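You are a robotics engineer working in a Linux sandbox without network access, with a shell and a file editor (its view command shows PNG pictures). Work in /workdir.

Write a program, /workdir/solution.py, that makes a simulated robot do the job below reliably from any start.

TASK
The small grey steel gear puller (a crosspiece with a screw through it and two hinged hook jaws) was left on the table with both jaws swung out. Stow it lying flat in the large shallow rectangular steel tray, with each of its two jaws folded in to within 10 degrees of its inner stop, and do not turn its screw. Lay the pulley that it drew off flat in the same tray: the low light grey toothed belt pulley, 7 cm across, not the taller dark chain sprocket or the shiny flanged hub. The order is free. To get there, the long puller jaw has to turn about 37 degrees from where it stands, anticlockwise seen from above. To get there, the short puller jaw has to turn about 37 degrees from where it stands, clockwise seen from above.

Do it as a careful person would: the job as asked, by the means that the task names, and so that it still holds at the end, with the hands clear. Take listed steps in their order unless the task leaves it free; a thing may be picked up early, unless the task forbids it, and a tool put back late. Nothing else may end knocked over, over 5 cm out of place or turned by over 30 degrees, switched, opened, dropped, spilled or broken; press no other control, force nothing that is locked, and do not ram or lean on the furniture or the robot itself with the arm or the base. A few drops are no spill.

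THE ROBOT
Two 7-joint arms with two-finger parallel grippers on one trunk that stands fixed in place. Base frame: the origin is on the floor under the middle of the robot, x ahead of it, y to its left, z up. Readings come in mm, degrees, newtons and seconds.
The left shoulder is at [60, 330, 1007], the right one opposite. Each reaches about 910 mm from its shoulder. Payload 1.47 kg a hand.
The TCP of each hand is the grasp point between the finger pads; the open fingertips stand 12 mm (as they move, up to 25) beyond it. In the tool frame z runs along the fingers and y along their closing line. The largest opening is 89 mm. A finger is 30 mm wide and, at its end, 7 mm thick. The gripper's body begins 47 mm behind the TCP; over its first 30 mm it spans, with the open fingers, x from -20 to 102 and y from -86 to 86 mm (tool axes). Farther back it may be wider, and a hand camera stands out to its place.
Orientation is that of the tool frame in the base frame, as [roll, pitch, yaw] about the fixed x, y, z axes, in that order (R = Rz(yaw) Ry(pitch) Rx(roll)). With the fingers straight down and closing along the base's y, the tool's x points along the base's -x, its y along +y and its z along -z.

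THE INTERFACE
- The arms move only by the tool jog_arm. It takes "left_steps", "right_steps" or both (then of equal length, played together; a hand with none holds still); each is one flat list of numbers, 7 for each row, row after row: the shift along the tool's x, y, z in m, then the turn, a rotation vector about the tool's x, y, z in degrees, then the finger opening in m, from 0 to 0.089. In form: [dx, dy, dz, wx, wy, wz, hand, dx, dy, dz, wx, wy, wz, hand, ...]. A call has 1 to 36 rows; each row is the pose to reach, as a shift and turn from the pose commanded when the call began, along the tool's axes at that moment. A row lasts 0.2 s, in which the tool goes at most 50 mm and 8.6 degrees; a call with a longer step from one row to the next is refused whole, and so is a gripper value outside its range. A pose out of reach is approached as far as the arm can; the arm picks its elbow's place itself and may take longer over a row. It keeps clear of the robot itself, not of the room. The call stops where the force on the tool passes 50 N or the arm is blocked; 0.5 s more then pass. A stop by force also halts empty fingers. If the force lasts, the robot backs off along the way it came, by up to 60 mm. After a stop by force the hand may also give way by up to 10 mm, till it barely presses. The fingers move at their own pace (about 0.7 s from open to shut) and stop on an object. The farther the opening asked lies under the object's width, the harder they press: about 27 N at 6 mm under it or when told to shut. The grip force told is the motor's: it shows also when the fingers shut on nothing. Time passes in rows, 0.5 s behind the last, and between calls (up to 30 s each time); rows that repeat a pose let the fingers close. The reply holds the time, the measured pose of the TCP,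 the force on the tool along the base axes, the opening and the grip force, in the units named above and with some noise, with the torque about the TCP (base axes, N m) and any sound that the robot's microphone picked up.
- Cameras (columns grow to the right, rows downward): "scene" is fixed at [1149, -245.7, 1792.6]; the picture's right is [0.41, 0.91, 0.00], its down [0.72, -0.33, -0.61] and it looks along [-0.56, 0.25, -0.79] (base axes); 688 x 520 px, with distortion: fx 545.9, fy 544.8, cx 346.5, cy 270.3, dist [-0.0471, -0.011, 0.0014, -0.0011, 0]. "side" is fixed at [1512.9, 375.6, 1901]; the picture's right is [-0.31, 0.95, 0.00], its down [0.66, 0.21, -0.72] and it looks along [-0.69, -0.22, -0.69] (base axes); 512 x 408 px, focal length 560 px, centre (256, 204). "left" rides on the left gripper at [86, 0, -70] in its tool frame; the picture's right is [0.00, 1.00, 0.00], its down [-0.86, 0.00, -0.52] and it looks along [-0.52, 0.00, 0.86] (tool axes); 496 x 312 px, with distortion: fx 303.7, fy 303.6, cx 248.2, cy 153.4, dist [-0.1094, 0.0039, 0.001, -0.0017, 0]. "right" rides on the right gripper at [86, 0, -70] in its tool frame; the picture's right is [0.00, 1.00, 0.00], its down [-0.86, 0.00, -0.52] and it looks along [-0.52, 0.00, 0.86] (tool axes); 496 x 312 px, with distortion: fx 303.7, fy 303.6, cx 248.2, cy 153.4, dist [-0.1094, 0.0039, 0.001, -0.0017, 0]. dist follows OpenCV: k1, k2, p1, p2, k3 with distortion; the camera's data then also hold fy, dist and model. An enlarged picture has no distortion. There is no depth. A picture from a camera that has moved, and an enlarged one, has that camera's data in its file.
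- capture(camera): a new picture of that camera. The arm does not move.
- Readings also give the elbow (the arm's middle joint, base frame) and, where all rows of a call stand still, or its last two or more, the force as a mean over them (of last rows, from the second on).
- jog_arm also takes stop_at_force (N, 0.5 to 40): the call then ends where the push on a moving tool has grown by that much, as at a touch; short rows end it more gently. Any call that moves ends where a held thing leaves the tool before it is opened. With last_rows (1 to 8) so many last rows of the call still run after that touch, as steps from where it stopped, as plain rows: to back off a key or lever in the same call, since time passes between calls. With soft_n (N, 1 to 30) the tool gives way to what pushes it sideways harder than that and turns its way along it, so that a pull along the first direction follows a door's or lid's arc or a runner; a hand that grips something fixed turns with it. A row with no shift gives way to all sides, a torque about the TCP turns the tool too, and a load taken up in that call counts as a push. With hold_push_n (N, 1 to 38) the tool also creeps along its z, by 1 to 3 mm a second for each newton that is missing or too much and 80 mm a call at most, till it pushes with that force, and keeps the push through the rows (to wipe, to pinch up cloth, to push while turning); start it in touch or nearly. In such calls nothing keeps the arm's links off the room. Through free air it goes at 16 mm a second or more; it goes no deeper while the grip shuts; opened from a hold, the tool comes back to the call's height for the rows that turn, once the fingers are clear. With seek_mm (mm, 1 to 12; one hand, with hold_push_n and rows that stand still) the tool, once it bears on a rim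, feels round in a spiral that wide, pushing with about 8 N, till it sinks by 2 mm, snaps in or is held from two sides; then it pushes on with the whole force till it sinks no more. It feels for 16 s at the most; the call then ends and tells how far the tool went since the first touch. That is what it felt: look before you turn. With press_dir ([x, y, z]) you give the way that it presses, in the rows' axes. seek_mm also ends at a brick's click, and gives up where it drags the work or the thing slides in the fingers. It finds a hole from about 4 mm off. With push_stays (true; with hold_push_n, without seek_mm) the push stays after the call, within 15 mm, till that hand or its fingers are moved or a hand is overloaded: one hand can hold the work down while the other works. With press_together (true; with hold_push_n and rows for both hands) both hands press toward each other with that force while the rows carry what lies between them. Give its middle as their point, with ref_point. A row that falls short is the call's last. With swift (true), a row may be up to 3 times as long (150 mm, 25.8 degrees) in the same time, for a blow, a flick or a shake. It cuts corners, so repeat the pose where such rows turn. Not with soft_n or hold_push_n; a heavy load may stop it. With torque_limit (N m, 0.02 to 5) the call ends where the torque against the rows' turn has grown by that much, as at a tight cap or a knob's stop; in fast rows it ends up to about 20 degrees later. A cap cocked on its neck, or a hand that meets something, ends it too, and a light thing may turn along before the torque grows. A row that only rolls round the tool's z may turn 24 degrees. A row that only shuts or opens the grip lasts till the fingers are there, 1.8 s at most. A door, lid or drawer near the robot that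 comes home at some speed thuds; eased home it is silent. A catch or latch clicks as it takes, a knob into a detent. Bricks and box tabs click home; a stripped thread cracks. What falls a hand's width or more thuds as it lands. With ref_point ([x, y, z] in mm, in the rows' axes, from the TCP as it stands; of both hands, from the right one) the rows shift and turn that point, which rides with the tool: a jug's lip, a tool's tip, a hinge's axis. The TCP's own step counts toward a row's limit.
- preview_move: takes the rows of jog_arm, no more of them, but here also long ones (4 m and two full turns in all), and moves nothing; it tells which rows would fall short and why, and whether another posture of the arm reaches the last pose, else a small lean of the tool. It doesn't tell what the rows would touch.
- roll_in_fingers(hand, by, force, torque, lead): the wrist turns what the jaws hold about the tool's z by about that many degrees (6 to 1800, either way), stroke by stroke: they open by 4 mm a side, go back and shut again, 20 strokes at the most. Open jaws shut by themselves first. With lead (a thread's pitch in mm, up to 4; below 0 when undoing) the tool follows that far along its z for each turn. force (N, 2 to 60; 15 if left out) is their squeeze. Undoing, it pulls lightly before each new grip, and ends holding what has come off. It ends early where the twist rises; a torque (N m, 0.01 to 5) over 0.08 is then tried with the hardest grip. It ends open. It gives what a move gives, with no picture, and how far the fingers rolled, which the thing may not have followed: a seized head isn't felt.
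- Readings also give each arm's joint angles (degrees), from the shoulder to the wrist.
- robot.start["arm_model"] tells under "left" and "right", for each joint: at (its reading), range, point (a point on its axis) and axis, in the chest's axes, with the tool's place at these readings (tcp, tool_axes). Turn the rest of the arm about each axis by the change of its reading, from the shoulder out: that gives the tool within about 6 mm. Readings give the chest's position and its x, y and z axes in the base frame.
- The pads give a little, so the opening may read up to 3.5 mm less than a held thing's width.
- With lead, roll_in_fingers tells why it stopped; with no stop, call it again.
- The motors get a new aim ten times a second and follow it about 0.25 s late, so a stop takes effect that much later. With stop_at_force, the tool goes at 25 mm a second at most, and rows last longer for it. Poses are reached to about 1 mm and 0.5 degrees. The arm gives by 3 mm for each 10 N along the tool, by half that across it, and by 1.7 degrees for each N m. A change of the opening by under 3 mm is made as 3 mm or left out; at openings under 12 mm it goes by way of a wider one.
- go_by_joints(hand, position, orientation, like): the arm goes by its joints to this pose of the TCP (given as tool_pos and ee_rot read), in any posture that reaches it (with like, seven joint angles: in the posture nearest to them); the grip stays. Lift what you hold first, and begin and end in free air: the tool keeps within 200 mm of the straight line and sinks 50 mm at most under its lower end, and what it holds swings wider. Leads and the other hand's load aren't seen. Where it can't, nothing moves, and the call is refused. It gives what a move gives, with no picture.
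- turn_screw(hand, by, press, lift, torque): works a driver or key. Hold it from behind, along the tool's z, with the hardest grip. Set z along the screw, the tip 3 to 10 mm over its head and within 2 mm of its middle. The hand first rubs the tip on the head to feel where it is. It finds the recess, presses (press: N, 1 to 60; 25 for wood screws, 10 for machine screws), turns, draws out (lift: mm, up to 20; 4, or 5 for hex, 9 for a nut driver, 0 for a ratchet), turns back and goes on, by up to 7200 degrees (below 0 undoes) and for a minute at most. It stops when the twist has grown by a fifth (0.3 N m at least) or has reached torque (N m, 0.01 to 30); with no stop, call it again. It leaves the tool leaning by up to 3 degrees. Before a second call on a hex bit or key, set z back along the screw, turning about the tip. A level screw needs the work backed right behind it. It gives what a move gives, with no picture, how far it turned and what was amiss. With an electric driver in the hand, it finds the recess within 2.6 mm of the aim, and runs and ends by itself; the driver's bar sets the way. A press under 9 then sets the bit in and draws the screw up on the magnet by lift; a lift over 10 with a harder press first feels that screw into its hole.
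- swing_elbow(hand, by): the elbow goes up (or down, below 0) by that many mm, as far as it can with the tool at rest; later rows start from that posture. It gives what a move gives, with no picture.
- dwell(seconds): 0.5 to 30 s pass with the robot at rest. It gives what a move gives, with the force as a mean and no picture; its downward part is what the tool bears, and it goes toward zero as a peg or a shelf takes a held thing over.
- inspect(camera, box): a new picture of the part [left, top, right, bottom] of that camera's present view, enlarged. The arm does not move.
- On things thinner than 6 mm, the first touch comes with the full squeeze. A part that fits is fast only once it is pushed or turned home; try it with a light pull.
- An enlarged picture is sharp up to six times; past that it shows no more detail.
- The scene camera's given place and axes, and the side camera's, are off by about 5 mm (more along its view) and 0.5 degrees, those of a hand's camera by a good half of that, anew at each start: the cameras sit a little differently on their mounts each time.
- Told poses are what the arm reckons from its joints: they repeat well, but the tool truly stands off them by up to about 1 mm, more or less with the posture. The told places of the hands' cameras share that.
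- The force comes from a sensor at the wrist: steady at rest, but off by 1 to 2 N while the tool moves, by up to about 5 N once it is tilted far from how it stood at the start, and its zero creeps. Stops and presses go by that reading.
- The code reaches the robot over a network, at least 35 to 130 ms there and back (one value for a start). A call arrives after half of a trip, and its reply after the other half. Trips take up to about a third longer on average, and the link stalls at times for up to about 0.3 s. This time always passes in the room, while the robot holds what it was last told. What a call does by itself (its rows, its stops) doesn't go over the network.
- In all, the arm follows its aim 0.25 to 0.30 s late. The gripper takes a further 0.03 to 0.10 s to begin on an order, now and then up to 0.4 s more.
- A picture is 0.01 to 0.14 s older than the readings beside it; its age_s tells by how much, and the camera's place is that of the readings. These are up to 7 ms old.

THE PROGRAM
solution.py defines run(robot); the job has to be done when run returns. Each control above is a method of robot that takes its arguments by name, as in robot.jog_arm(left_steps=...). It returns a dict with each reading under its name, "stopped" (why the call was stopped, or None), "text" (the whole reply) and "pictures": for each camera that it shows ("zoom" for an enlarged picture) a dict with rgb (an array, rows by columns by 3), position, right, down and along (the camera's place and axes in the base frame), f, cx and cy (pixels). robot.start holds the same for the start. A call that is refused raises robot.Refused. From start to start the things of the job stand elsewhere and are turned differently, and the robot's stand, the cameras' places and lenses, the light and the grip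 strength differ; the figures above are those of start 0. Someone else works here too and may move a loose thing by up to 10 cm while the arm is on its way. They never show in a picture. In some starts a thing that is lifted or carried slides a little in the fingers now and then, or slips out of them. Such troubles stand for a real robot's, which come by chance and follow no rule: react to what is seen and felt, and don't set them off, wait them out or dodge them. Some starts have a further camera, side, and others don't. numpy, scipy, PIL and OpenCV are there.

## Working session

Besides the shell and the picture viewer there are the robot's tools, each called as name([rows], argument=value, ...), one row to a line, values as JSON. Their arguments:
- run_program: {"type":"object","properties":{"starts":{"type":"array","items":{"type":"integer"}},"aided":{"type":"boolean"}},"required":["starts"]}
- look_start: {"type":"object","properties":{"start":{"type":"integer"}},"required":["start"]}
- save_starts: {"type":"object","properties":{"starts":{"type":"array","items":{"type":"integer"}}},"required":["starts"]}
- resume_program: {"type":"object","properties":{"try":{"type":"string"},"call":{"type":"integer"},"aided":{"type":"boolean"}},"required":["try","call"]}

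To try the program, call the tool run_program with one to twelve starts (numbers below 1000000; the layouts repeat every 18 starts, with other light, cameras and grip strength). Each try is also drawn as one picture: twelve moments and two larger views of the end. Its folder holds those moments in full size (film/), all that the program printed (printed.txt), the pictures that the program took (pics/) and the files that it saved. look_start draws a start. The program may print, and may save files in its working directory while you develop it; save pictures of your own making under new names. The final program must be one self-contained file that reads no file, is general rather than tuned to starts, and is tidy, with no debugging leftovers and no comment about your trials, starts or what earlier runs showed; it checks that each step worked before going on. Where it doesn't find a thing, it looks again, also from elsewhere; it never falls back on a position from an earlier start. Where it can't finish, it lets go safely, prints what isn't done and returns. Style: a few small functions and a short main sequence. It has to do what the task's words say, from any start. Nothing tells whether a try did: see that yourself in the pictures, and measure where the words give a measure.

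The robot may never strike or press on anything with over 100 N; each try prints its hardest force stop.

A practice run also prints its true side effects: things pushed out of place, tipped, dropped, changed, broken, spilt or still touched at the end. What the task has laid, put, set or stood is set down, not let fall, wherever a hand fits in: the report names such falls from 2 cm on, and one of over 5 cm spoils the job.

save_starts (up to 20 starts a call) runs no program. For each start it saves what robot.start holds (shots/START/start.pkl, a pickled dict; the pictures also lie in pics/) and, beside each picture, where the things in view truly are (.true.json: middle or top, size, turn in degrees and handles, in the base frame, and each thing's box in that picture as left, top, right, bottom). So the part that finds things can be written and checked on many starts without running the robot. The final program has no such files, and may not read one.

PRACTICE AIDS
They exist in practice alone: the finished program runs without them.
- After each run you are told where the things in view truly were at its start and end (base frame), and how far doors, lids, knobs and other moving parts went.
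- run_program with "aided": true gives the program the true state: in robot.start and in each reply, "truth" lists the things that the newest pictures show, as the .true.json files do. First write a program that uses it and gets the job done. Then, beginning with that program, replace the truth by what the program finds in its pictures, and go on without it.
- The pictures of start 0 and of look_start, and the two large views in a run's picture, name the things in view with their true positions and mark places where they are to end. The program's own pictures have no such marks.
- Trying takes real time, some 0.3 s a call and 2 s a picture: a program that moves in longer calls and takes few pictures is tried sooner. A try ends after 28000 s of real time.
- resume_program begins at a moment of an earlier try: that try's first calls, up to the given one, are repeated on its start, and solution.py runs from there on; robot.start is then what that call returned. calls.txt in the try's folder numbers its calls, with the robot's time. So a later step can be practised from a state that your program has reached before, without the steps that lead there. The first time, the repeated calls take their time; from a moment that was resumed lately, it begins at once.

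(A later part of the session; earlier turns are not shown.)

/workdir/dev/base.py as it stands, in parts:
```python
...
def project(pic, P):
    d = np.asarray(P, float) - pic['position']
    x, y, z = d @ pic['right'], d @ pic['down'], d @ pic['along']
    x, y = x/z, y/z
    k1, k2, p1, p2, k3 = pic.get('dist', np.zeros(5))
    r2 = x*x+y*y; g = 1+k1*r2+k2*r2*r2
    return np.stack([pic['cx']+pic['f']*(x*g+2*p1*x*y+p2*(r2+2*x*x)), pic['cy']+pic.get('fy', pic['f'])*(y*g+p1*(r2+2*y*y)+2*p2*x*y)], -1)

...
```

View /workdir/v/a.png

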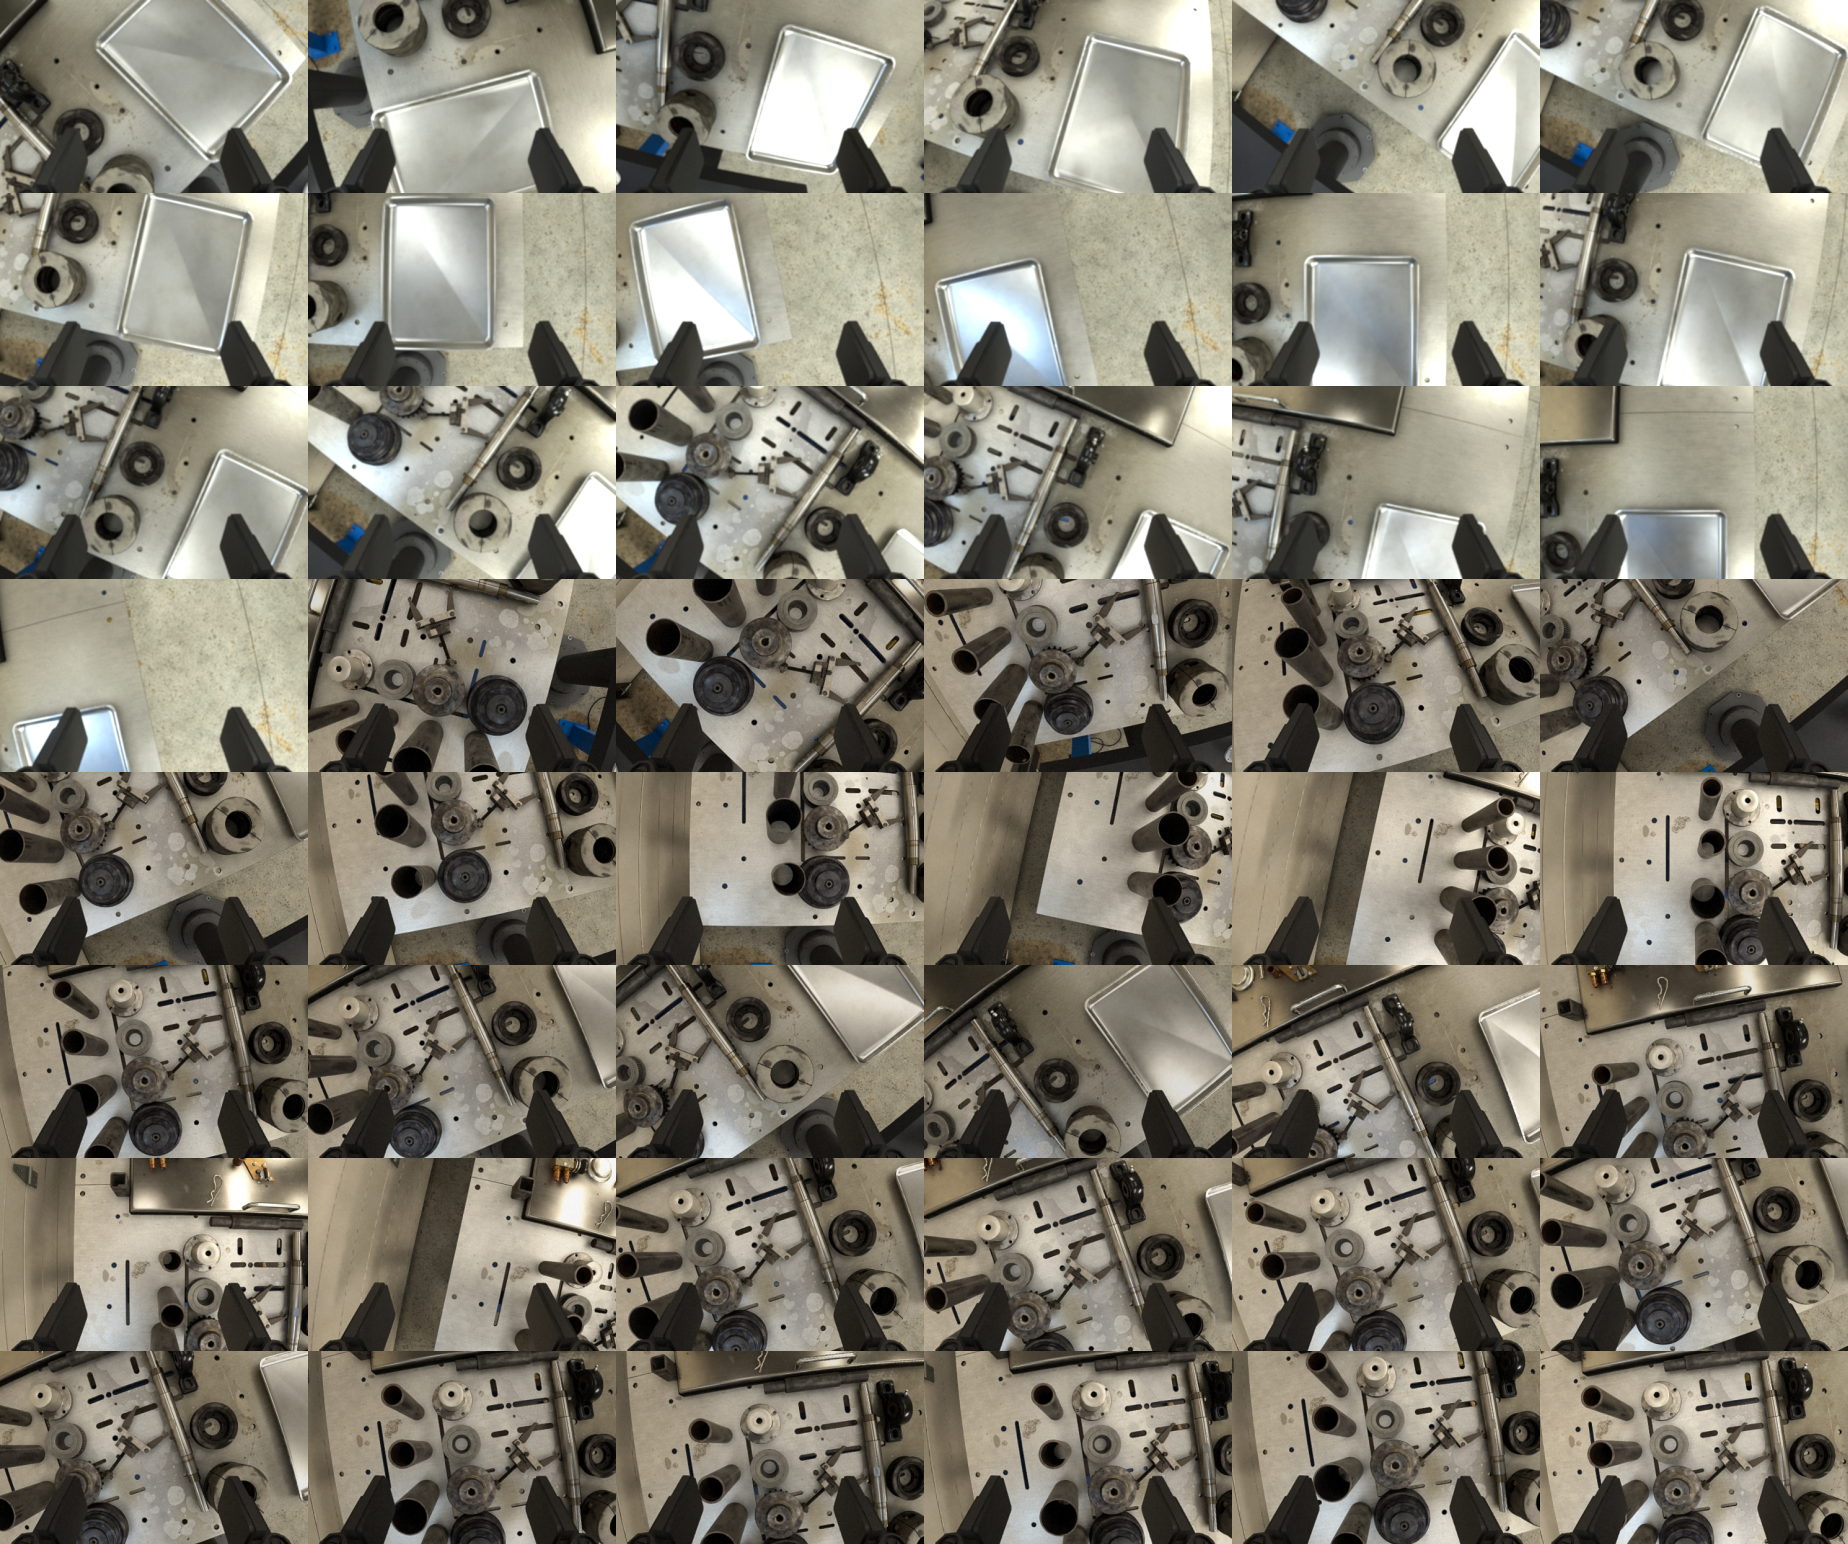

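run_program(starts=[7,15,17,16], aided=true)

```text
start 7: the program ran to its end; ended at 102 s after 101 calls; force stops 0; side effects: none; picture: runs/006_start7/film.png
truly, at the start (base frame, mm): two-jaw gear puller middle [452.0, 537.0, 871.0], turned 18.0 degrees; drip tray top [801.0, 279.0, 864.0], turned 53.0 degrees; long puller jaw middle [493.0, 512.0, 868.0], turned to 35.0 degrees (shut -4.0, open 45.0); short puller jaw middle [476.0, 576.0, 868.0], turned to 35.0 degrees (shut -4.0, open 45.0); toothed timing pulley middle [371.0, 441.0, 873.0], turned -31.0 degrees; split coupling cover middle [469.0, 342.0, 892.0], turned 45.0 degrees; puller forcing screw middle [405.0, 521.0, 868.0], turned to 1440.0 degrees (shut 0.0, open 6912.0); polished stepped shaft middle [531.0, 492.0, 873.0], turned 45.0 degrees; black step pulley middle [285.0, 532.0, 888.0], turned 45.0 degrees; dark v-belt sheave middle [561.0, 426.0, 872.0], turned 45.0 degrees; flanged chain sprocket middle [359.0, 604.0, 887.0], turned 45.0 degrees; pitted thin-wall tube middle [239.0, 598.0, 925.0], turned 45.0 degrees; wide steel tube middle [297.0, 664.0, 924.0], turned 45.0 degrees; bearing inner ring middle [647.0, 536.0, 892.0], turned to 0.0 degrees (shut 0.0, open 360.0); seamed steel pipe middle [360.0, 718.0, 925.0], turned 45.0 degrees; black pillow block bearing middle [646.0, 537.0, 893.0], turned 45.0 degrees
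truly, at the end (base frame, mm): two-jaw gear puller middle [452.0, 537.0, 871.0], turned 18.0 degrees; drip tray top [801.0, 279.0, 864.0], turned 53.0 degrees; long puller jaw middle [493.0, 512.0, 868.0], turned to 35.0 degrees (shut -4.0, open 45.0); short puller jaw middle [476.0, 576.0, 868.0], turned to 35.0 degrees (shut -4.0, open 45.0); toothed timing pulley middle [371.0, 441.0, 873.0], turned -31.0 degrees; split coupling cover middle [469.0, 342.0, 892.0], turned 45.0 degrees; polished stepped shaft middle [531.0, 492.0, 873.0], turned 45.0 degrees; dark v-belt sheave middle [561.0, 426.0, 872.0], turned 45.0 degrees; puller forcing screw middle [405.0, 521.0, 868.0], turned to 1440.0 degrees (shut 0.0, open 6912.0); black step pulley middle [285.0, 532.0, 888.0], turned 45.0 degrees; flanged chain sprocket middle [359.0, 604.0, 887.0], turned 45.0 degrees; bearing inner ring middle [647.0, 536.0, 892.0], turned to 0.0 degrees (shut 0.0, open 360.0); black pillow block bearing middle [646.0, 537.0, 893.0], turned 45.0 degrees; pitted thin-wall tube middle [239.0, 598.0, 925.0], turned 45.0 degrees; wide steel tube middle [297.0, 664.0, 924.0], turned 45.0 degrees; seamed steel pipe middle [360.0, 718.0, 925.0], turned 45.0 degrees
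truly, parts that move: long puller jaw turns from -4 (shut) to 45 (open) degrees: 35 at the start, 35 to 35 on the way, 35 at the end; short puller jaw turns from -4 (shut) to 45 (open) degrees: 35 at the start, 35 to 35 on the way, 35 at the end; puller forcing screw turns from 0 (shut) to 6912 (open) degrees: 1440 at the start, 1440 to 1440 on the way, 1440 at the end; bearing inner ring turns from 0 (shut) to 360 (open) degrees: 0 at the start, 0 to 0 on the way, 0 at the end

start 15: the program ran to its end; ended at 108 s after 101 calls; force stops 0; side effects: none; picture: runs/006_start15/film.png
truly, at the start (base frame, mm): two-jaw gear puller middle [479.0, 193.0, 871.0], turned -19.0 degrees; drip tray top [552.0, -223.0, 864.0], turned 88.0 degrees; long puller jaw middle [497.0, 149.0, 868.0], turned to 33.1 degrees (shut -4.0, open 45.0); short puller jaw middle [523.0, 209.0, 868.0], turned to 35.0 degrees (shut -4.0, open 45.0); toothed timing pulley middle [705.0, 205.0, 873.0], turned 35.0 degrees; pitted thin-wall tube middle [542.0, 404.0, 925.0], turned 0.0 degrees; split coupling cover middle [524.0, 60.0, 892.0], turned 0.0 degrees; black step pulley middle [528.0, 324.0, 888.0], turned 0.0 degrees; wide steel tube middle [630.0, 410.0, 924.0], turned 0.0 degrees; puller forcing screw middle [432.0, 209.0, 868.0], turned to 1440.0 degrees (shut 0.0, open 6912.0); flanged chain sprocket middle [631.0, 323.0, 887.0], turned 0.0 degrees; stainless drip tray middle [552.0, -223.0, 870.0], turned 88.0 degrees; seamed steel pipe middle [712.0, 403.0, 925.0], turned 0.0 degrees; dark v-belt sheave middle [648.0, 54.0, 872.0], turned 0.0 degrees; polished stepped shaft middle [673.0, 122.0, 873.0], turned 0.0 degrees; narrow rusty pipe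 middle [788.0, 405.0, 925.0], turned 0.0 degrees
truly, at the end (base frame, mm): two-jaw gear puller middle [479.0, 193.0, 871.0], turned -19.0 degrees; drip tray top [552.0, -223.0, 864.0], turned 88.0 degrees; long puller jaw middle [497.0, 149.0, 868.0], turned to 33.1 degrees (shut -4.0, open 45.0); short puller jaw middle [523.0, 209.0, 868.0], turned to 35.0 degrees (shut -4.0, open 45.0); toothed timing pulley middle [705.0, 205.0, 873.0], turned 35.0 degrees; polished stepped shaft middle [673.0, 122.0, 873.0], turned 0.0 degrees; dark v-belt sheave middle [648.0, 54.0, 872.0], turned 0.0 degrees; bearing inner ring middle [787.0, 71.0, 892.0], turned to 0.0 degrees (shut 0.0, open 360.0); flanged chain sprocket middle [631.0, 323.0, 887.0], turned 0.0 degrees; split coupling cover middle [524.0, 60.0, 892.0], turned 0.0 degrees; black pillow block bearing middle [787.0, 73.0, 893.0], turned 0.0 degrees; seamed steel pipe middle [712.0, 403.0, 925.0], turned 0.0 degrees; black step pulley middle [528.0, 324.0, 888.0], turned 0.0 degrees; wide steel tube middle [630.0, 410.0, 924.0], turned 0.0 degrees; corroded stub shaft middle [861.0, 215.0, 874.0], turned 0.0 degrees; bright flanged hub middle [798.0, 332.0, 886.0], turned 0.0 degrees
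truly, parts that move: long puller jaw turns from -4 (shut) to 45 (open) degrees: 33.1 at the start, 33.1 to 33.1 on the way, 33.1 at the end; short puller jaw turns from -4 (shut) to 45 (open) degrees: 35 at the start, 35 to 35 on the way, 35 at the end; puller forcing screw turns from 0 (shut) to 6912 (open) degrees: 1440 at the start, 1440 to 1440 on the way, 1440 at the end; bearing inner ring turns from 0 (shut) to 360 (open) degrees: 0 at the start, 0 to 0 on the way, 0 at the end; black valve button slides from 0 (shut) to 4 (open) mm: -0 at the start, -0 to -0 on the way, -0 at the end
left [ 430.  330. 1150.] err [-18.3  34.7   0.2] 114.2 [136.5, -87.2, -21.4, 96.9, -66.6, 156.4, -175.1] el [284.1, 516.0, 1070.0] w 88.8 f [ 0.2 -0.1 -0.1] ["left hand out of reach, approached as far as the arm can: row 2 (row 2: the arm would meet the robot's body; short by 3.0 mm and 10.0 degrees)"]

start 17: the program ran to its end; ended at 108 s after 101 calls; force stops 0; side effects: none; picture: runs/006_start17/film.png
truly, at the start (base frame, mm): two-jaw gear puller middle [765.0, 122.0, 871.0], turned -92.0 degrees; drip tray top [556.0, -348.0, 864.0], turned -79.0 degrees; long puller jaw middle [727.0, 91.0, 868.0], turned to 35.0 degrees (shut -4.0, open 45.0); short puller jaw middle [793.0, 85.0, 868.0], turned to 35.0 degrees (shut -4.0, open 45.0); toothed timing pulley middle [816.0, 399.0, 873.0], turned -155.0 degrees; pitted thin-wall tube middle [542.0, 304.0, 925.0], turned 0.0 degrees; black step pulley middle [528.0, 224.0, 888.0], turned 0.0 degrees; split coupling cover middle [524.0, -40.0, 892.0], turned 0.0 degrees; wide steel tube middle [630.0, 310.0, 924.0], turned 0.0 degrees; flanged chain sprocket middle [631.0, 223.0, 887.0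], turned 0.0 degrees; dark v-belt sheave middle [648.0, -46.0, 872.0], turned 0.0 degrees; seamed steel pipe middle [712.0, 303.0, 925.0], turned 0.0 degrees; stainless drip tray middle [556.0, -348.0, 870.0], turned -79.0 degrees; polished stepped shaft middle [673.0, 22.0, 873.0], turned 0.0 degrees; narrow rusty pipe middle [788.0, 305.0, 925.0], turned 0.0 degrees; puller forcing screw middle [766.0, 171.0, 868.0], turned to 1440.0 degrees (shut 0.0, open 6912.0)
truly, at the end (base frame, mm): two-jaw gear puller middle [765.0, 122.0, 871.0], turned -92.0 degrees; drip tray top [556.0, -348.0, 864.0], turned -79.0 degrees; long puller jaw middle [727.0, 91.0, 868.0], turned to 35.0 degrees (shut -4.0, open 45.0); short puller jaw middle [793.0, 85.0, 868.0], turned to 35.0 degrees (shut -4.0, open 45.0); toothed timing pulley middle [816.0, 399.0, 873.0], turned -155.0 degrees; narrow rusty pipe middle [788.0, 305.0, 925.0], turned 0.0 degrees; seamed steel pipe middle [712.0, 303.0, 925.0], turned 0.0 degrees; wide steel tube middle [630.0, 310.0, 924.0], turned 0.0 degrees; bright flanged hub middle [798.0, 232.0, 886.0], turned 0.0 degrees; square tube offcut middle [929.0, 394.0, 886.0], turned 0.0 degrees; stainless drip tray middle [556.0, -348.0, 870.0], turned -79.0 degrees; pitted thin-wall tube middle [542.0, 304.0, 925.0], turned 0.0 degrees; flanged chain sprocket middle [631.0, 223.0, 887.0], turned 0.0 degrees; puller forcing screw middle [766.0, 171.0, 868.0], turned to 1440.0 degrees (shut 0.0, open 6912.0); hitch pin clip middle [920.0, 211.0, 886.0], turned 0.0 degrees; push-button air valve middle [1004.0, 318.0, 898.0], turned 4.0 degrees
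truly, parts that move: long puller jaw turns from -4 (shut) to 45 (open) degrees: 35 at the start, 35 to 35 on the way, 35 at the end; short puller jaw turns from -4 (shut) to 45 (open) degrees: 35 at the start, 35 to 35 on the way, 35 at the end; puller forcing screw turns from 0 (shut) to 6912 (open) degrees: 1440 at the start, 1440 to 1440 on the way, 1440 at the end; bearing inner ring turns from 0 (shut) to 360 (open) degrees: 0 at the start, 0 to 0 on the way, 0 at the end; black valve button slides from 0 (shut) to 4 (open) mm: -0 at the start, -0 to -0 on the way, -0 at the end

start 16: the program ran to its end; ended at 107 s after 101 calls; force stops 0; side effects: none; picture: runs/006_start16/film.png
truly, at the start (base frame, mm): two-jaw gear puller middle [717.0, 168.0, 871.0], turned -40.0 degrees; drip tray top [560.0, -269.0, 864.0], turned -78.0 degrees; long puller jaw middle [718.0, 119.0, 868.0], turned to 35.0 degrees (shut -4.0, open 45.0); short puller jaw middle [764.0, 167.0, 868.0], turned to 35.0 degrees (shut -4.0, open 45.0); toothed timing pulley middle [583.0, 460.0, 873.0], turned -160.0 degrees; split coupling cover middle [524.0, 10.0, 892.0], turned 0.0 degrees; stainless drip tray middle [560.0, -269.0, 870.0], turned -78.0 degrees; black step pulley middle [528.0, 274.0, 888.0], turned 0.0 degrees; pitted thin-wall tube middle [542.0, 354.0, 925.0], turned 0.0 degrees; dark v-belt sheave middle [648.0, 4.0, 872.0], turned 0.0 degrees; wide steel tube middle [630.0, 360.0, 924.0], turned 0.0 degrees; flanged chain sprocket middle [631.0, 273.0, 887.0], turned 0.0 degrees; polished stepped shaft middle [673.0, 72.0, 873.0], turned 0.0 degrees
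truly, at the end (base frame, mm): two-jaw gear puller middle [717.0, 168.0, 871.0], turned -40.0 degrees; drip tray top [560.0, -269.0, 864.0], turned -78.0 degrees; long puller jaw middle [718.0, 119.0, 868.0], turned to 35.0 degrees (shut -4.0, open 45.0); short puller jaw middle [764.0, 167.0, 868.0], turned to 35.0 degrees (shut -4.0, open 45.0); toothed timing pulley middle [583.0, 460.0, 873.0], turned -160.0 degrees; pitted thin-wall tube middle [542.0, 354.0, 925.0], turned 0.0 degrees; wide steel tube middle [630.0, 360.0, 924.0], turned 0.0 degrees; seamed steel pipe middle [712.0, 353.0, 925.0], turned 0.0 degrees; black step pulley middle [528.0, 274.0, 888.0], turned 0.0 degrees; flanged chain sprocket middle [631.0, 273.0, 887.0], turned 0.0 degrees; narrow rusty pipe middle [788.0, 355.0, 925.0], turned 0.0 degrees; stainless drip tray middle [560.0, -269.0, 870.0], turned -78.0 degrees; puller forcing screw middle [680.0, 199.0, 868.0], turned to 1440.0 degrees (shut 0.0, open 6912.0); bright flanged hub middle [798.0, 282.0, 886.0], turned 0.0 degrees; polished stepped shaft middle [673.0, 72.0, 873.0], turned 0.0 degrees
truly, parts that move: long puller jaw turns from -4 (shut) to 45 (open) degrees: 35 at the start, 35 to 35 on the way, 35 at the end; short puller jaw turns from -4 (shut) to 45 (open) degrees: 35 at the start, 35 to 35 on the way, 35 at the end; puller forcing screw turns from 0 (shut) to 6912 (open) degrees: 1440 at the start, 1440 to 1440 on the way, 1440 at the end; bearing inner ring turns from 0 (shut) to 360 (open) degrees: 0 at the start, 0 to 0 on the way, 0 at the end; black valve button slides from 0 (shut) to 4 (open) mm: -0 at the start, -0 to -0 on the way, -0 at the end
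```

```bash
cd /workdir; ls runs
```

```text
002_start0
003_start0
005_start8
006_start15
006_start16
006_start17
006_start7
```

```bash
cd /workdir
cat > dev/st1.py <<'E'
import sys; sys.path.insert(0,'/workdir/dev')
from base import *
import itertools
TABLE=860.
def finger_mask(pic):
    m=np.full(pic['rgb'].shape[:2],255,np.uint8)
    for s in (-1,1):
        pts=[(x,s*y,z) for x in(-19,19) for y,z in((41,15),(55,15),(41,-30),(64,-20),(72,-40))]
        uv=project(pic,pic['tcp']+np.array(pts)@pic['R'].T)
        cv2.fillConvexPoly(m,cv2.convexHull(uv.astype(np.int32)),0)
    return m
def ortho(pic,P):
    m=project(pic,P).astype(np.float32)-.5
    return cv2.remap(pic['g'],m,None,cv2.INTER_LINEAR), cv2.remap(pic['m'],m,None,cv2.INTER_LINEAR)==255
def prep(pic):
    g=cv2.GaussianBlur(pic['rgb'].astype(np.float32).mean(2),(0,0),0.7)
    pic['g']=np.clip(np.log((g+20)/20)*97,0,255).astype(np.uint8); pic['m']=finger_mask(pic)
def pair(a,b,res=1.25):
    A,B=a['position'],b['position']; base=np.linalg.norm((B-A)[:2]); u=np.append((B-A)[:2]/base,0); v=np.cross([0,0,1],u)
    H=A[2]-TABLE; lo=-int(base*.25/res); nd=int((base*170/(H-170)/res-lo)/16+1)*16
    n=int(260/res); xs=np.arange(-n-nd-lo,n-lo)*res; ys=np.arange(-n,n)*res
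    o=np.append(A[:2],TABLE); P=o+xs[None,:,None]*u+ys[:,None,None]*v
    (ia,ma),(ib,mb)=ortho(a,P),ortho(b,P)
    sg=cv2.StereoSGBM_create(lo,nd,5,P1=PP[0],P2=PP[1],disp12MaxDiff=1,preFilterCap=31,uniquenessRatio=8,speckleWindowSize=60,speckleRange=1,mode=cv2.STEREO_SGBM_MODE_HH4)
    d=sg.compute(ia,ib)/16.
    r,c=np.indices(d.shape)
    ok=(d>=lo)&ma&mb[r,np.clip(c-d,0,d.shape[1]-1).astype(int)]
    h=H*d*res/(base+d*res)
    h[~ok]=np.nan
    return dict(h=h.astype(np.float32),A=A,o=P[0,0],u=u/res,v=v/res,ia=ia,pts=(P+(A-P)*(h/H)[...,None])[ok])
PP=(100,800)
def vote(maps,c,half=200,cell=2.,dz=4):
    xs=np.arange(-half,half,cell); zs=np.arange(0,164,dz)
    hit=np.zeros((len(zs),len(xs),len(xs)),np.float32); free=hit.copy()
    for m in maps:
        A=m['A'];H=A[2]-TABLE
        for k,z in enumerate(zs):
            s=H/(H-z); M=np.array([m['u'][:2],m['v'][:2]])
            W=np.c_[M*s*cell, M@(A[:2]+(c-half-A[:2])*s-m['o'][:2])]
            h=cv2.warpAffine(m['h'],W,(len(xs),)*2,flags=cv2.WARP_INVERSE_MAP|cv2.INTER_NEAREST,borderValue=np.nan)
            hit[k]+=abs(h-z)<=dz; free[k]+=h<z-dz
    return zs,hit,free
def col(h):
    im=cv2.applyColorMap(np.clip((np.nan_to_num(h)+10)*255/170,0,255).astype(np.uint8),cv2.COLORMAP_TURBO); im[np.isnan(h)]=128; return im
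def draw(im,T,c,half,cell):
    for n,t in T.items():
        if 'foot_top_z' in t and t['size'][0]==t['size'][1]:
            p=(np.array(t['centre'][:2])-c+half)/cell
            cv2.circle(im,tuple((p*16).astype(int)),int(t['size'][0]/2/cell*16),(255,255,255),1,cv2.LINE_AA,4)
    return im
if __name__=='__main__':
    rows=[]
    for run,tag in (('005_start8','pulley'),('006_start17','puller'),('006_start16','pulley')):
        pics,T=pickle.load(open(f'runs/{run}/views.pkl','rb'))
        V=[p for p in pics if p['tag']==tag]; [prep(p) for p in V]
        t=time.time()
        maps=[pair(a,b) for a,b in itertools.permutations(V,2) if np.linalg.norm(a['position']-b['position'])<80]
        print(len(maps),time.time()-t)
        c=V[0]['position'][:2]
        zs,hit,free=vote(maps,c); print(time.time()-t)
        occ=(hit>=3)&(hit>free*.7)
        top=np.where(occ.any(0),(occ*zs[:,None,None]).max(0),np.nan)
        nf=~((free>=2)&~occ)
        ceil=(nf*zs[:,None,None]).max(0)
        up=lambda x:cv2.resize(x,(400,400),interpolation=cv2.INTER_NEAREST)
        rows.append(np.hstack([up(cv2.cvtColor(maps[0]['ia'],8)),up(col(maps[0]['h'])),draw(up(col(top)),T,c,200,1),draw(up(col(ceil)),T,c,200,1)]))
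    cv2.imwrite('v/a.png',np.vstack(rows))
E
python3 dev/st1.py
```

```text
16 0.9918801784515381
1.125612497329712
16 0.9476051330566406
1.0829243659973145
16 0.841792106628418
0.9774813652038574
```

View /workdir/v/a.png

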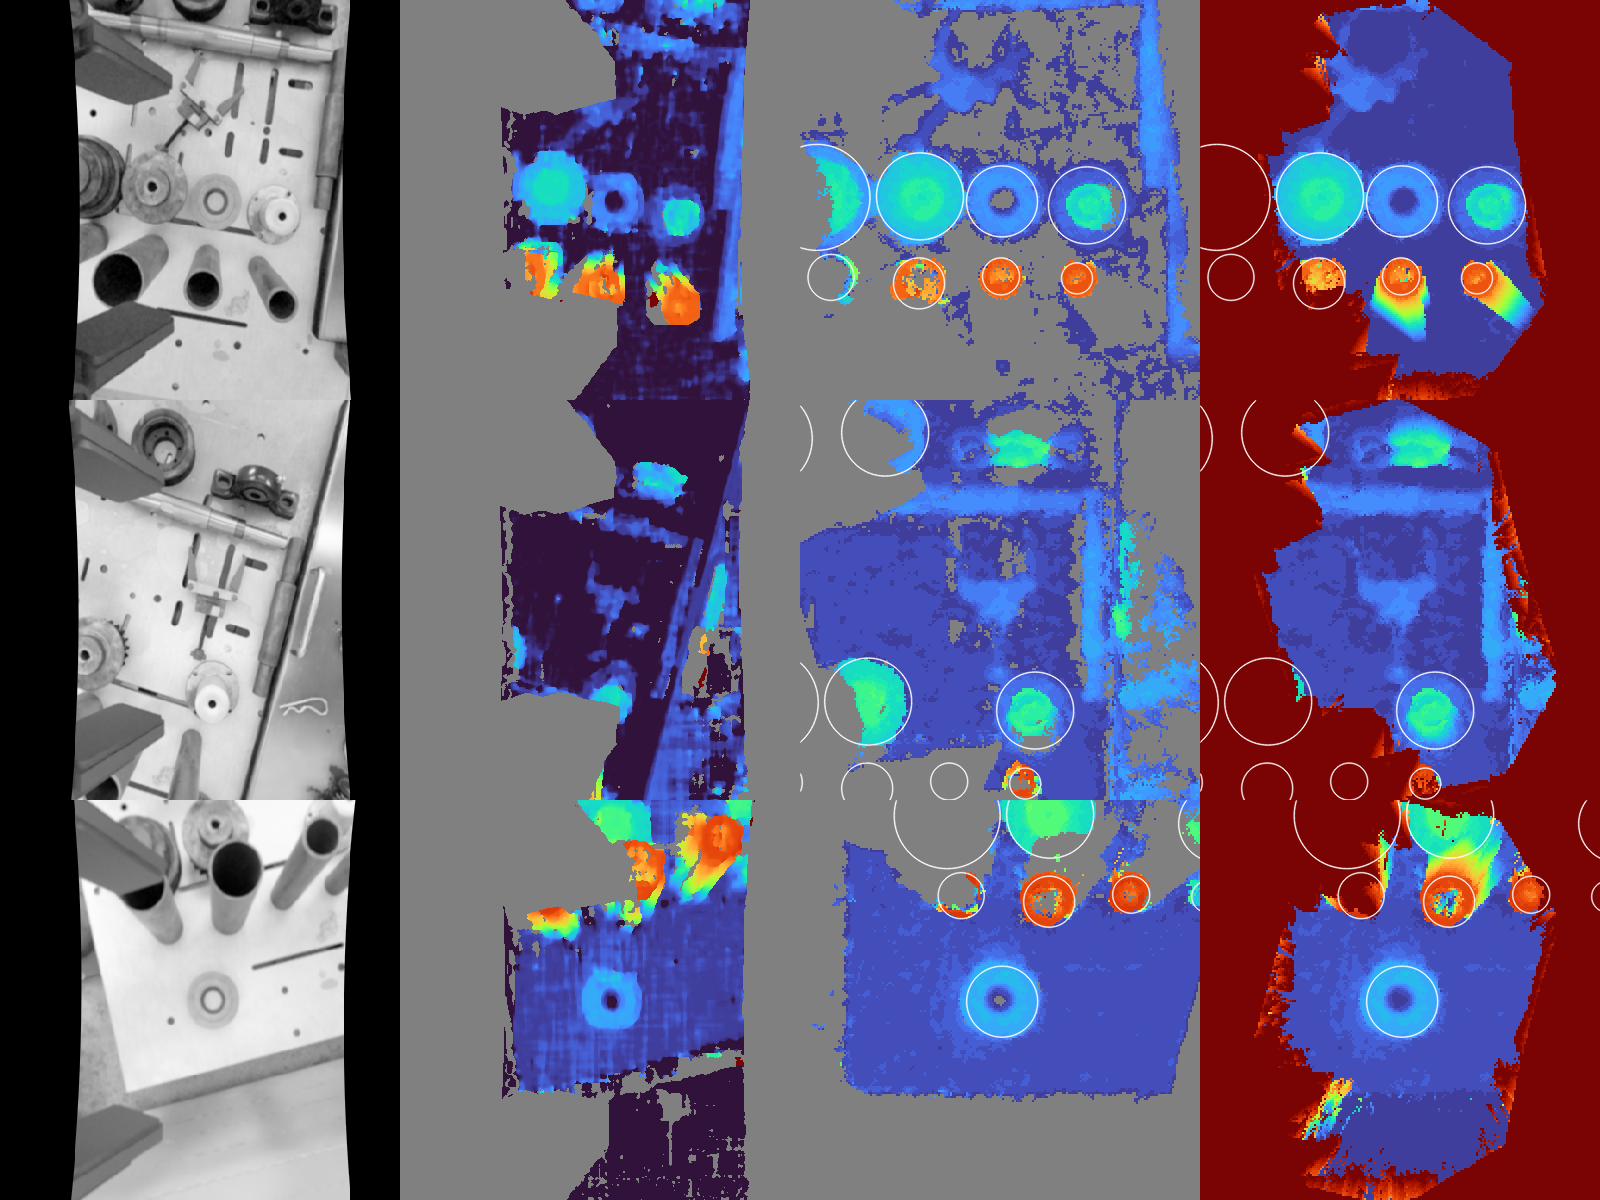

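```bash
cd /workdir; cat > dev/st2.py <<'E'
from st1 import *
rows=[]
for run in ('005_start8','006_start17','006_start16'):
    pics,T=pickle.load(open(f'runs/{run}/views.pkl','rb'))
    V=[p for p in pics if p['tag']=='survey']; [prep(p) for p in V]
    t=time.time()
    maps=[pair(a,b,1.5) for a,b in itertools.permutations(V,2) if np.linalg.norm(a['position']-b['position'])<160 and a['side']==b['side']]
    print(len(maps),time.time()-t)
    c=np.array([650.,50])
    zs,hit,free=vote(maps,c,600); print(time.time()-t)
    occ=(hit>=2)&(hit>free*.5)
    top=np.where(occ.any(0),(occ*zs[:,None,None]).max(0),np.nan)
    nf=~((free>=2)&~occ)
    ceil=(nf*zs[:,None,None]).max(0)
    up=lambda x:cv2.resize(x,(900,900),interpolation=cv2.INTER_NEAREST)
    rows.append(np.hstack([draw(up(col(x)),T,c,600,4/3)[:,230:700].transpose(1,0,2) for x in(top,ceil)]))
cv2.imwrite('v/a.png',np.vstack(rows))
E
python3 dev/st2.py
```

```text
88 5.041741609573364
9.76988697052002
88 5.191272020339966
9.992398023605347
88 4.096671104431152
9.55489468574524
```

View /workdir/v/a.png

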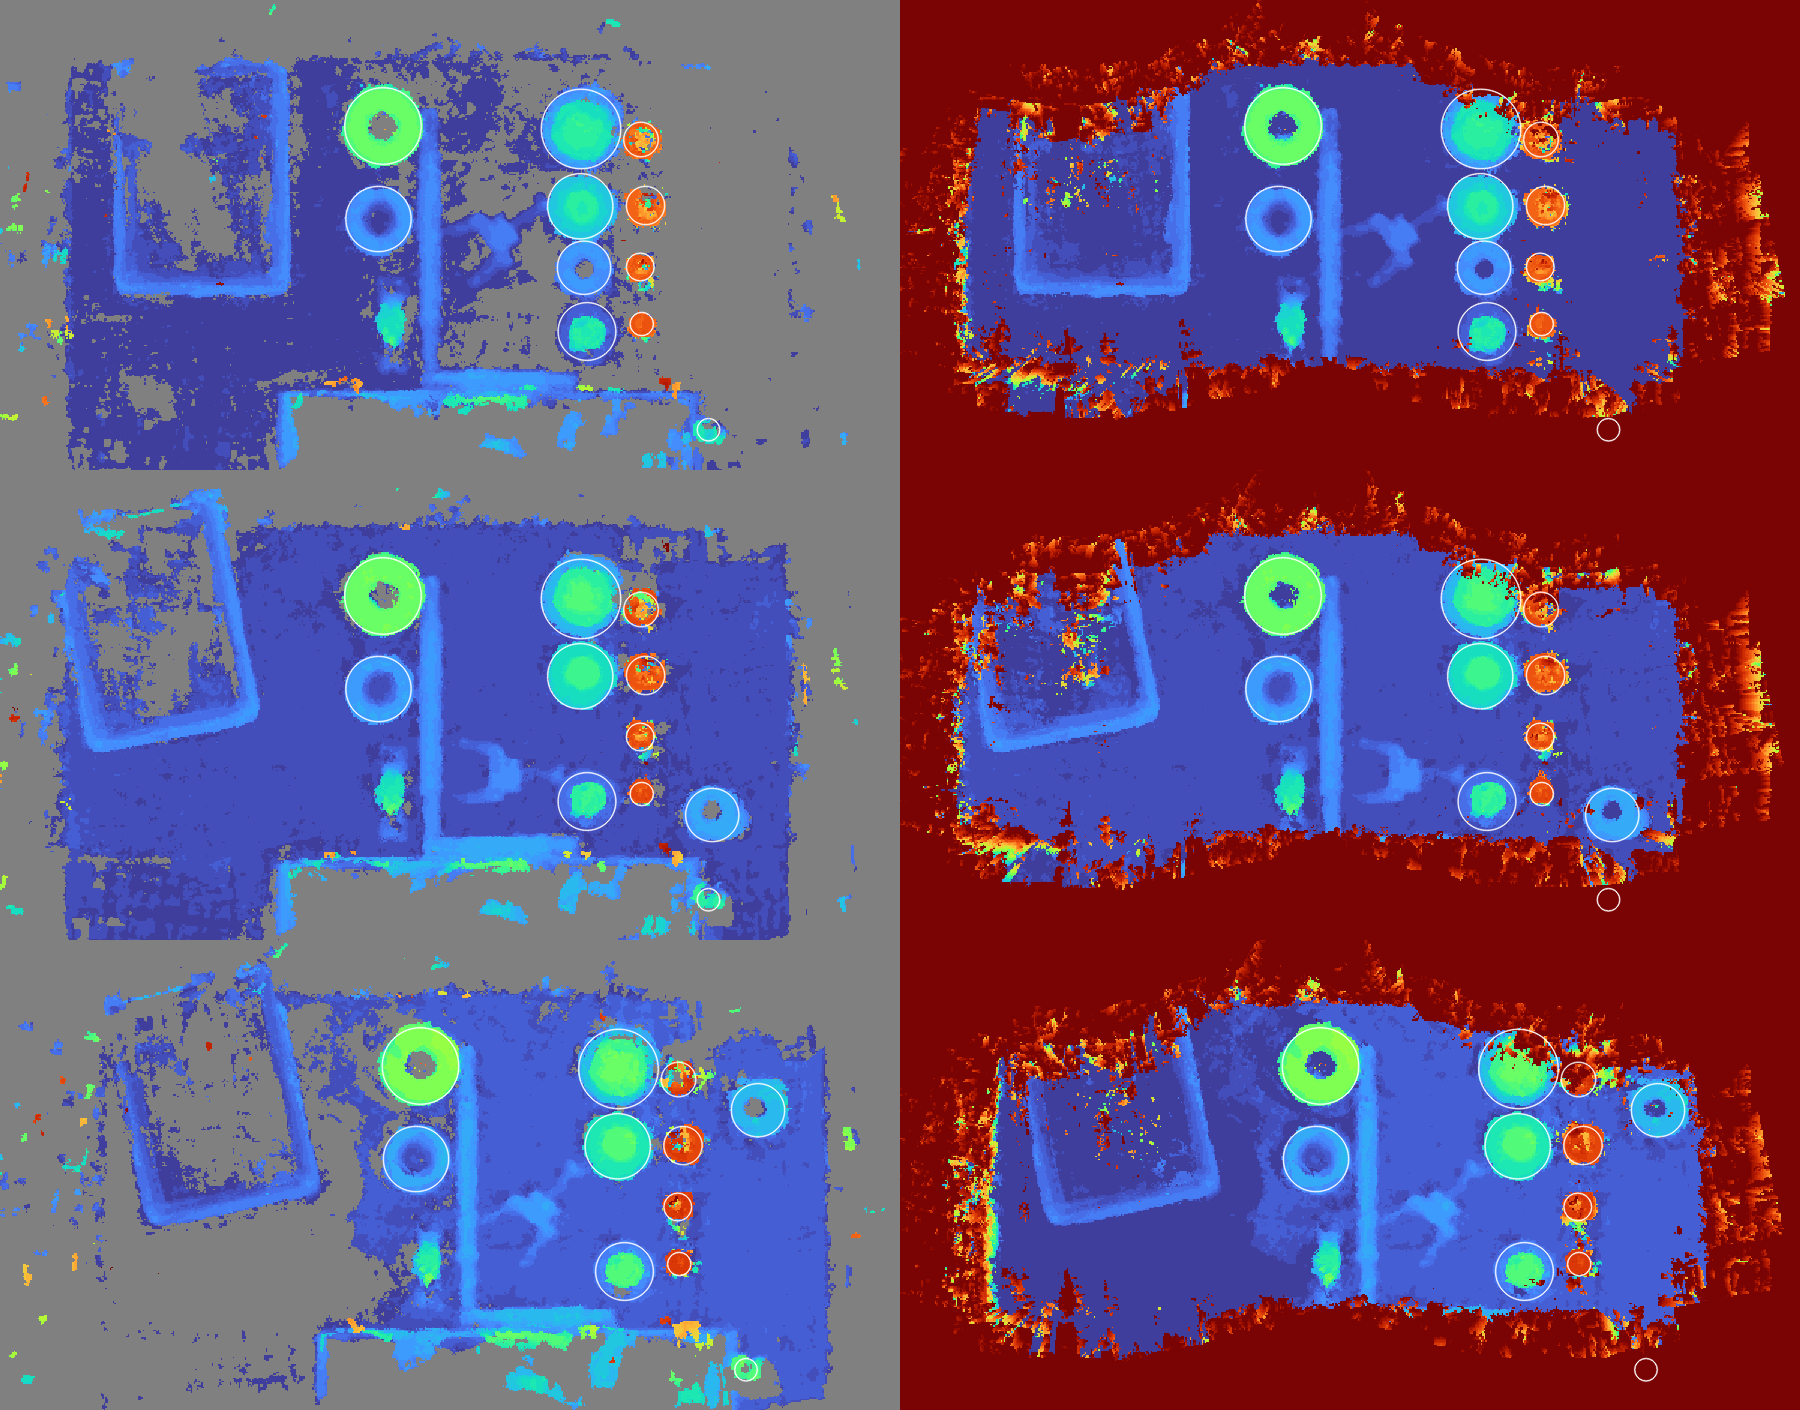

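```bash
cd /workdir; cat > dev/cal1.py <<'E'
from st1 import *
from scipy.optimize import least_squares
def axes(p): return np.array([p['right'],p['down'],p['along']]).T
def fixed(p,x):
    q=dict(p); A=axes(p); q['position']=p['position']+A@x[:3]
    q['right'],q['down'],q['along']=(A@Rot.from_rotvec(x[3:6],degrees=True).as_matrix()).T
    if len(x)>6: q['f']=p['f']*(1+x[6]/100); q['fy']=p['fy']*(1+x[6]/100)
    return q
def matches(a,b):
    c=np.mean([p['position']+p['along']*(TABLE-p['position'][2])/p['along'][2] for p in(a,b)],0)
    g=np.arange(-260,260.); P=c+np.stack([*np.meshgrid(g,g),np.zeros((520,520))],-1)
    (ia,ma),(ib,mb)=ortho(a,P),ortho(b,P)
    hp=lambda i:np.clip(128+2*(i-cv2.GaussianBlur(i.astype(np.float32),(0,0),6)),0,255).astype(np.uint8)
    ia,ib=hp(ia),hp(ib)
    m=cv2.erode((ma&mb).astype(np.uint8),np.ones((41,41)))
    pa=cv2.goodFeaturesToTrack(ia,150,0.002,12,mask=m,blockSize=9)
    if pa is None: return np.zeros((0,3)),np.zeros((0,3))
    pb,st,err=cv2.calcOpticalFlowPyrLK(ia,ib,pa,None,winSize=(19,19),maxLevel=1)
    pa,pb=pa[:,0],pb[:,0]
    ncc=np.array([cv2.matchTemplate(cv2.getRectSubPix(ia,(19,19),tuple(u.tolist())),cv2.getRectSubPix(ib,(19,19),tuple(np.clip(v,0,519).tolist())),cv2.TM_CCOEFF_NORMED)[0,0] for u,v in zip(pa,pb)])
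    ok=(st[:,0]>0)&(ncc>.8)&(np.linalg.norm(pa-pb,axis=1)<14)
    f=lambda p,uv:(lambda d:d/d[:,2:])((np.c_[uv[ok]+P[0,0,:2],np.full(ok.sum(),TABLE)]-p['position'])@axes(p))
    return f(a,pa),f(b,pb)
def solve(M,n=6,freeh=False):
    def hit(p,d,x):
        q=fixed(p,x[:6]); d=d*[1,1,1+x[6]/100 if n>6 else 1]; d=d@axes(q).T
        return (q['position']+d*((TABLE+(x[-1] if freeh else 0)-q['position'][2])/d[:,2:]))[:,:2]
    def res(x): return np.concatenate([(hit(a,da,x)-hit(b,db,x)).ravel() for a,b,da,db in M]+[x[:3]/10,x[3:6]])
    x=np.zeros(n+freeh)
    for sc in (2,.8,.4): x=least_squares(res,x,loss='arctan' if sc<1 else 'cauchy',f_scale=sc).x
    r=res(x)[:-6].reshape(-1,2); r=np.linalg.norm(r,axis=1)
    return x,(r<.6).sum(),len(r)
if __name__=='__main__':
  np.set_printoptions(precision=2,suppress=True,linewidth=200); out={}
  for run in ('005_start8','006_start17','006_start16','006_start7','006_start15'):
    pics,T=pickle.load(open(f'runs/{run}/views.pkl','rb')); [prep(p) for p in pics]
    for side in('left','right'):
        V=[p for p in pics if p['tag']=='cal' and p['side']==side]
        S=[p for p in pics if p['tag']=='survey' and p['side']==side]
        M=[(a,b,*matches(a,b)) for a,b in itertools.combinations(V,2)]
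        M2=[(a,b,*matches(a,b)) for a,b in itertools.combinations(S,2) if np.linalg.norm(a['position']-b['position'])<160]
        M3=[(a,b,*matches(a,b)) for a in V[:2] for b in S if np.linalg.norm(a['position']-b['position'])<160]
        print(run,side,'cal',*solve(M)); out[run,side]=solve(M+M2+M3)[0]; print('    all',out[run,side],' +f',solve(M+M2+M3,7)[0],'+h',solve(M+M2+M3,6,True)[0][-1].round(1)); print('    survey',*solve(M2),' +2',solve(M2+M3+M[:1])[0])
  pickle.dump(out,open('dev/cal.pkl','wb'))
E
python3 dev/cal1.py
```

```text
005_start8 left cal [ 0.36 -0.77 -1.62 -0.38 -0.06 -0.19] 209 363
    all [ 0.34 -0.33 -5.49 -0.3  -0.06 -0.16]  +f [ 0.34 -0.3  -5.81 -0.3  -0.06 -0.16  0.08] +h 0.1
    survey [ 0.46 -1.49 -5.86 -0.38 -0.06 -0.14] 502 1431  +2 [ 0.36 -0.22 -5.49 -0.29 -0.06 -0.16]
005_start8 right cal [-0.39 -0.83 -1.03 -0.09  0.01  0.34] 124 287
    all [-2.15 -0.29 -2.41 -0.01  0.29  0.1 ]  +f [-2.16 -0.32 -2.15 -0.01  0.29  0.1  -0.07] +h 0.9
    survey [-2.28 -0.65 -2.41 -0.06  0.3   0.09] 394 1124  +2 [-2.24 -0.13 -2.42  0.02  0.31  0.1 ]
006_start17 left cal [ 0.09 -3.02  3.87  0.2   0.16  0.27] 170 375
    all [-0.11 -1.03 -2.46  0.53  0.19  0.09]  +f [-0.06 -1.07  0.18  0.53  0.18  0.08 -0.7 ] +h 2.2
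    survey [-0.39 -2.59 -2.67  0.38  0.21  0.07] 443 1404  +2 [-0.16 -0.85 -2.45  0.56  0.2   0.08]
006_start17 right cal [ -2.27   1.59 -15.75   0.07   0.35  -1.79] 130 368
    all [-0.18 -1.3   0.21 -0.39  0.    0.23]  +f [  0.16  -0.59 -11.31  -0.26  -0.05   0.22   3.1 ] +h -1.4
    survey [ 1.2   1.14  1.05 -0.14 -0.11  0.26] 359 1154  +2 [-0.13 -1.39  0.22 -0.4  -0.01  0.23]
006_start16 left cal [-0.96 -2.98  3.41  0.13  0.01  0.59] 202 455
    all [-0.49 -3.05  3.27  0.12 -0.08 -0.03]  +f [-0.49 -3.03  1.06  0.12 -0.08 -0.03  0.6 ] +h 0.6
    survey [-0.64 -2.97  3.57  0.09 -0.09 -0.06] 483 1510  +2 [-0.49 -2.87  3.27  0.16 -0.08 -0.03]
006_start16 right cal [-1.33 -0.82 -5.25 -0.23 -0.1  -0.12] 157 248
    all [-1.46 -0.52 -5.69 -0.18 -0.07 -0.07]  +f [-1.37 -0.32 -7.1  -0.15 -0.09 -0.06  0.38] +h 0.4
    survey [-0.72  0.5  -5.39 -0.07 -0.12 -0.01] 405 982  +2 [-1.49 -0.31 -5.67 -0.15 -0.07 -0.06]
006_start7 left cal [  6.76  -2.31 -24.64  -0.03  -0.8   -0.08] 12 164
    all [ 2.1  -2.94 -1.87  0.04 -0.15 -0.12]  +f [ 2.09 -2.93 -1.7   0.04 -0.15 -0.12 -0.05] +h -0.2
    survey [ 0.65 -2.83 -1.93  0.04 -0.16 -0.22] 272 657  +2 [ 2.11 -2.84 -1.87  0.06 -0.15 -0.12]
006_start7 right cal [-0.43  0.17  0.46  0.18  0.15  0.  ] 147 149
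    all [-0.4   0.24 -0.47  0.19  0.15  0.26]  +f [-0.4   0.24 -0.84  0.19  0.15  0.26  0.1 ] +h 11.7
    survey [ 0.73 -2.39 -0.37  0.23 -0.1   0.24] 11 40  +2 [-0.4   0.24 -0.47  0.19  0.15  0.26]
006_start15 left cal [ 0.88 -1.02  5.15  0.11 -0.13 -0.06] 229 475
    all [ 1.03 -0.6  -0.4   0.18 -0.16  0.12]  +f [ 1.08 -0.45 -2.68  0.2  -0.16  0.12  0.61] +h 0.3
    survey [ 0.61  0.24 -0.16  0.23 -0.14  0.1 ] 448 1477  +2 [ 1.04 -0.61 -0.4   0.17 -0.16  0.12]
006_start15 right cal [-1.52 -1.57  0.98 -0.09 -0.08 -0.05] 100 212
    all [-1.57 -1.59 -2.97 -0.1  -0.09 -0.03]  +f [-1.64 -1.72 -1.18 -0.12 -0.07 -0.04 -0.48] +h -0.7
    survey [-2.49 -0.78 -2.88 -0.07 -0.03 -0.07] 378 880  +2 [-1.55 -1.79 -2.99 -0.13 -0.09 -0.04]
```

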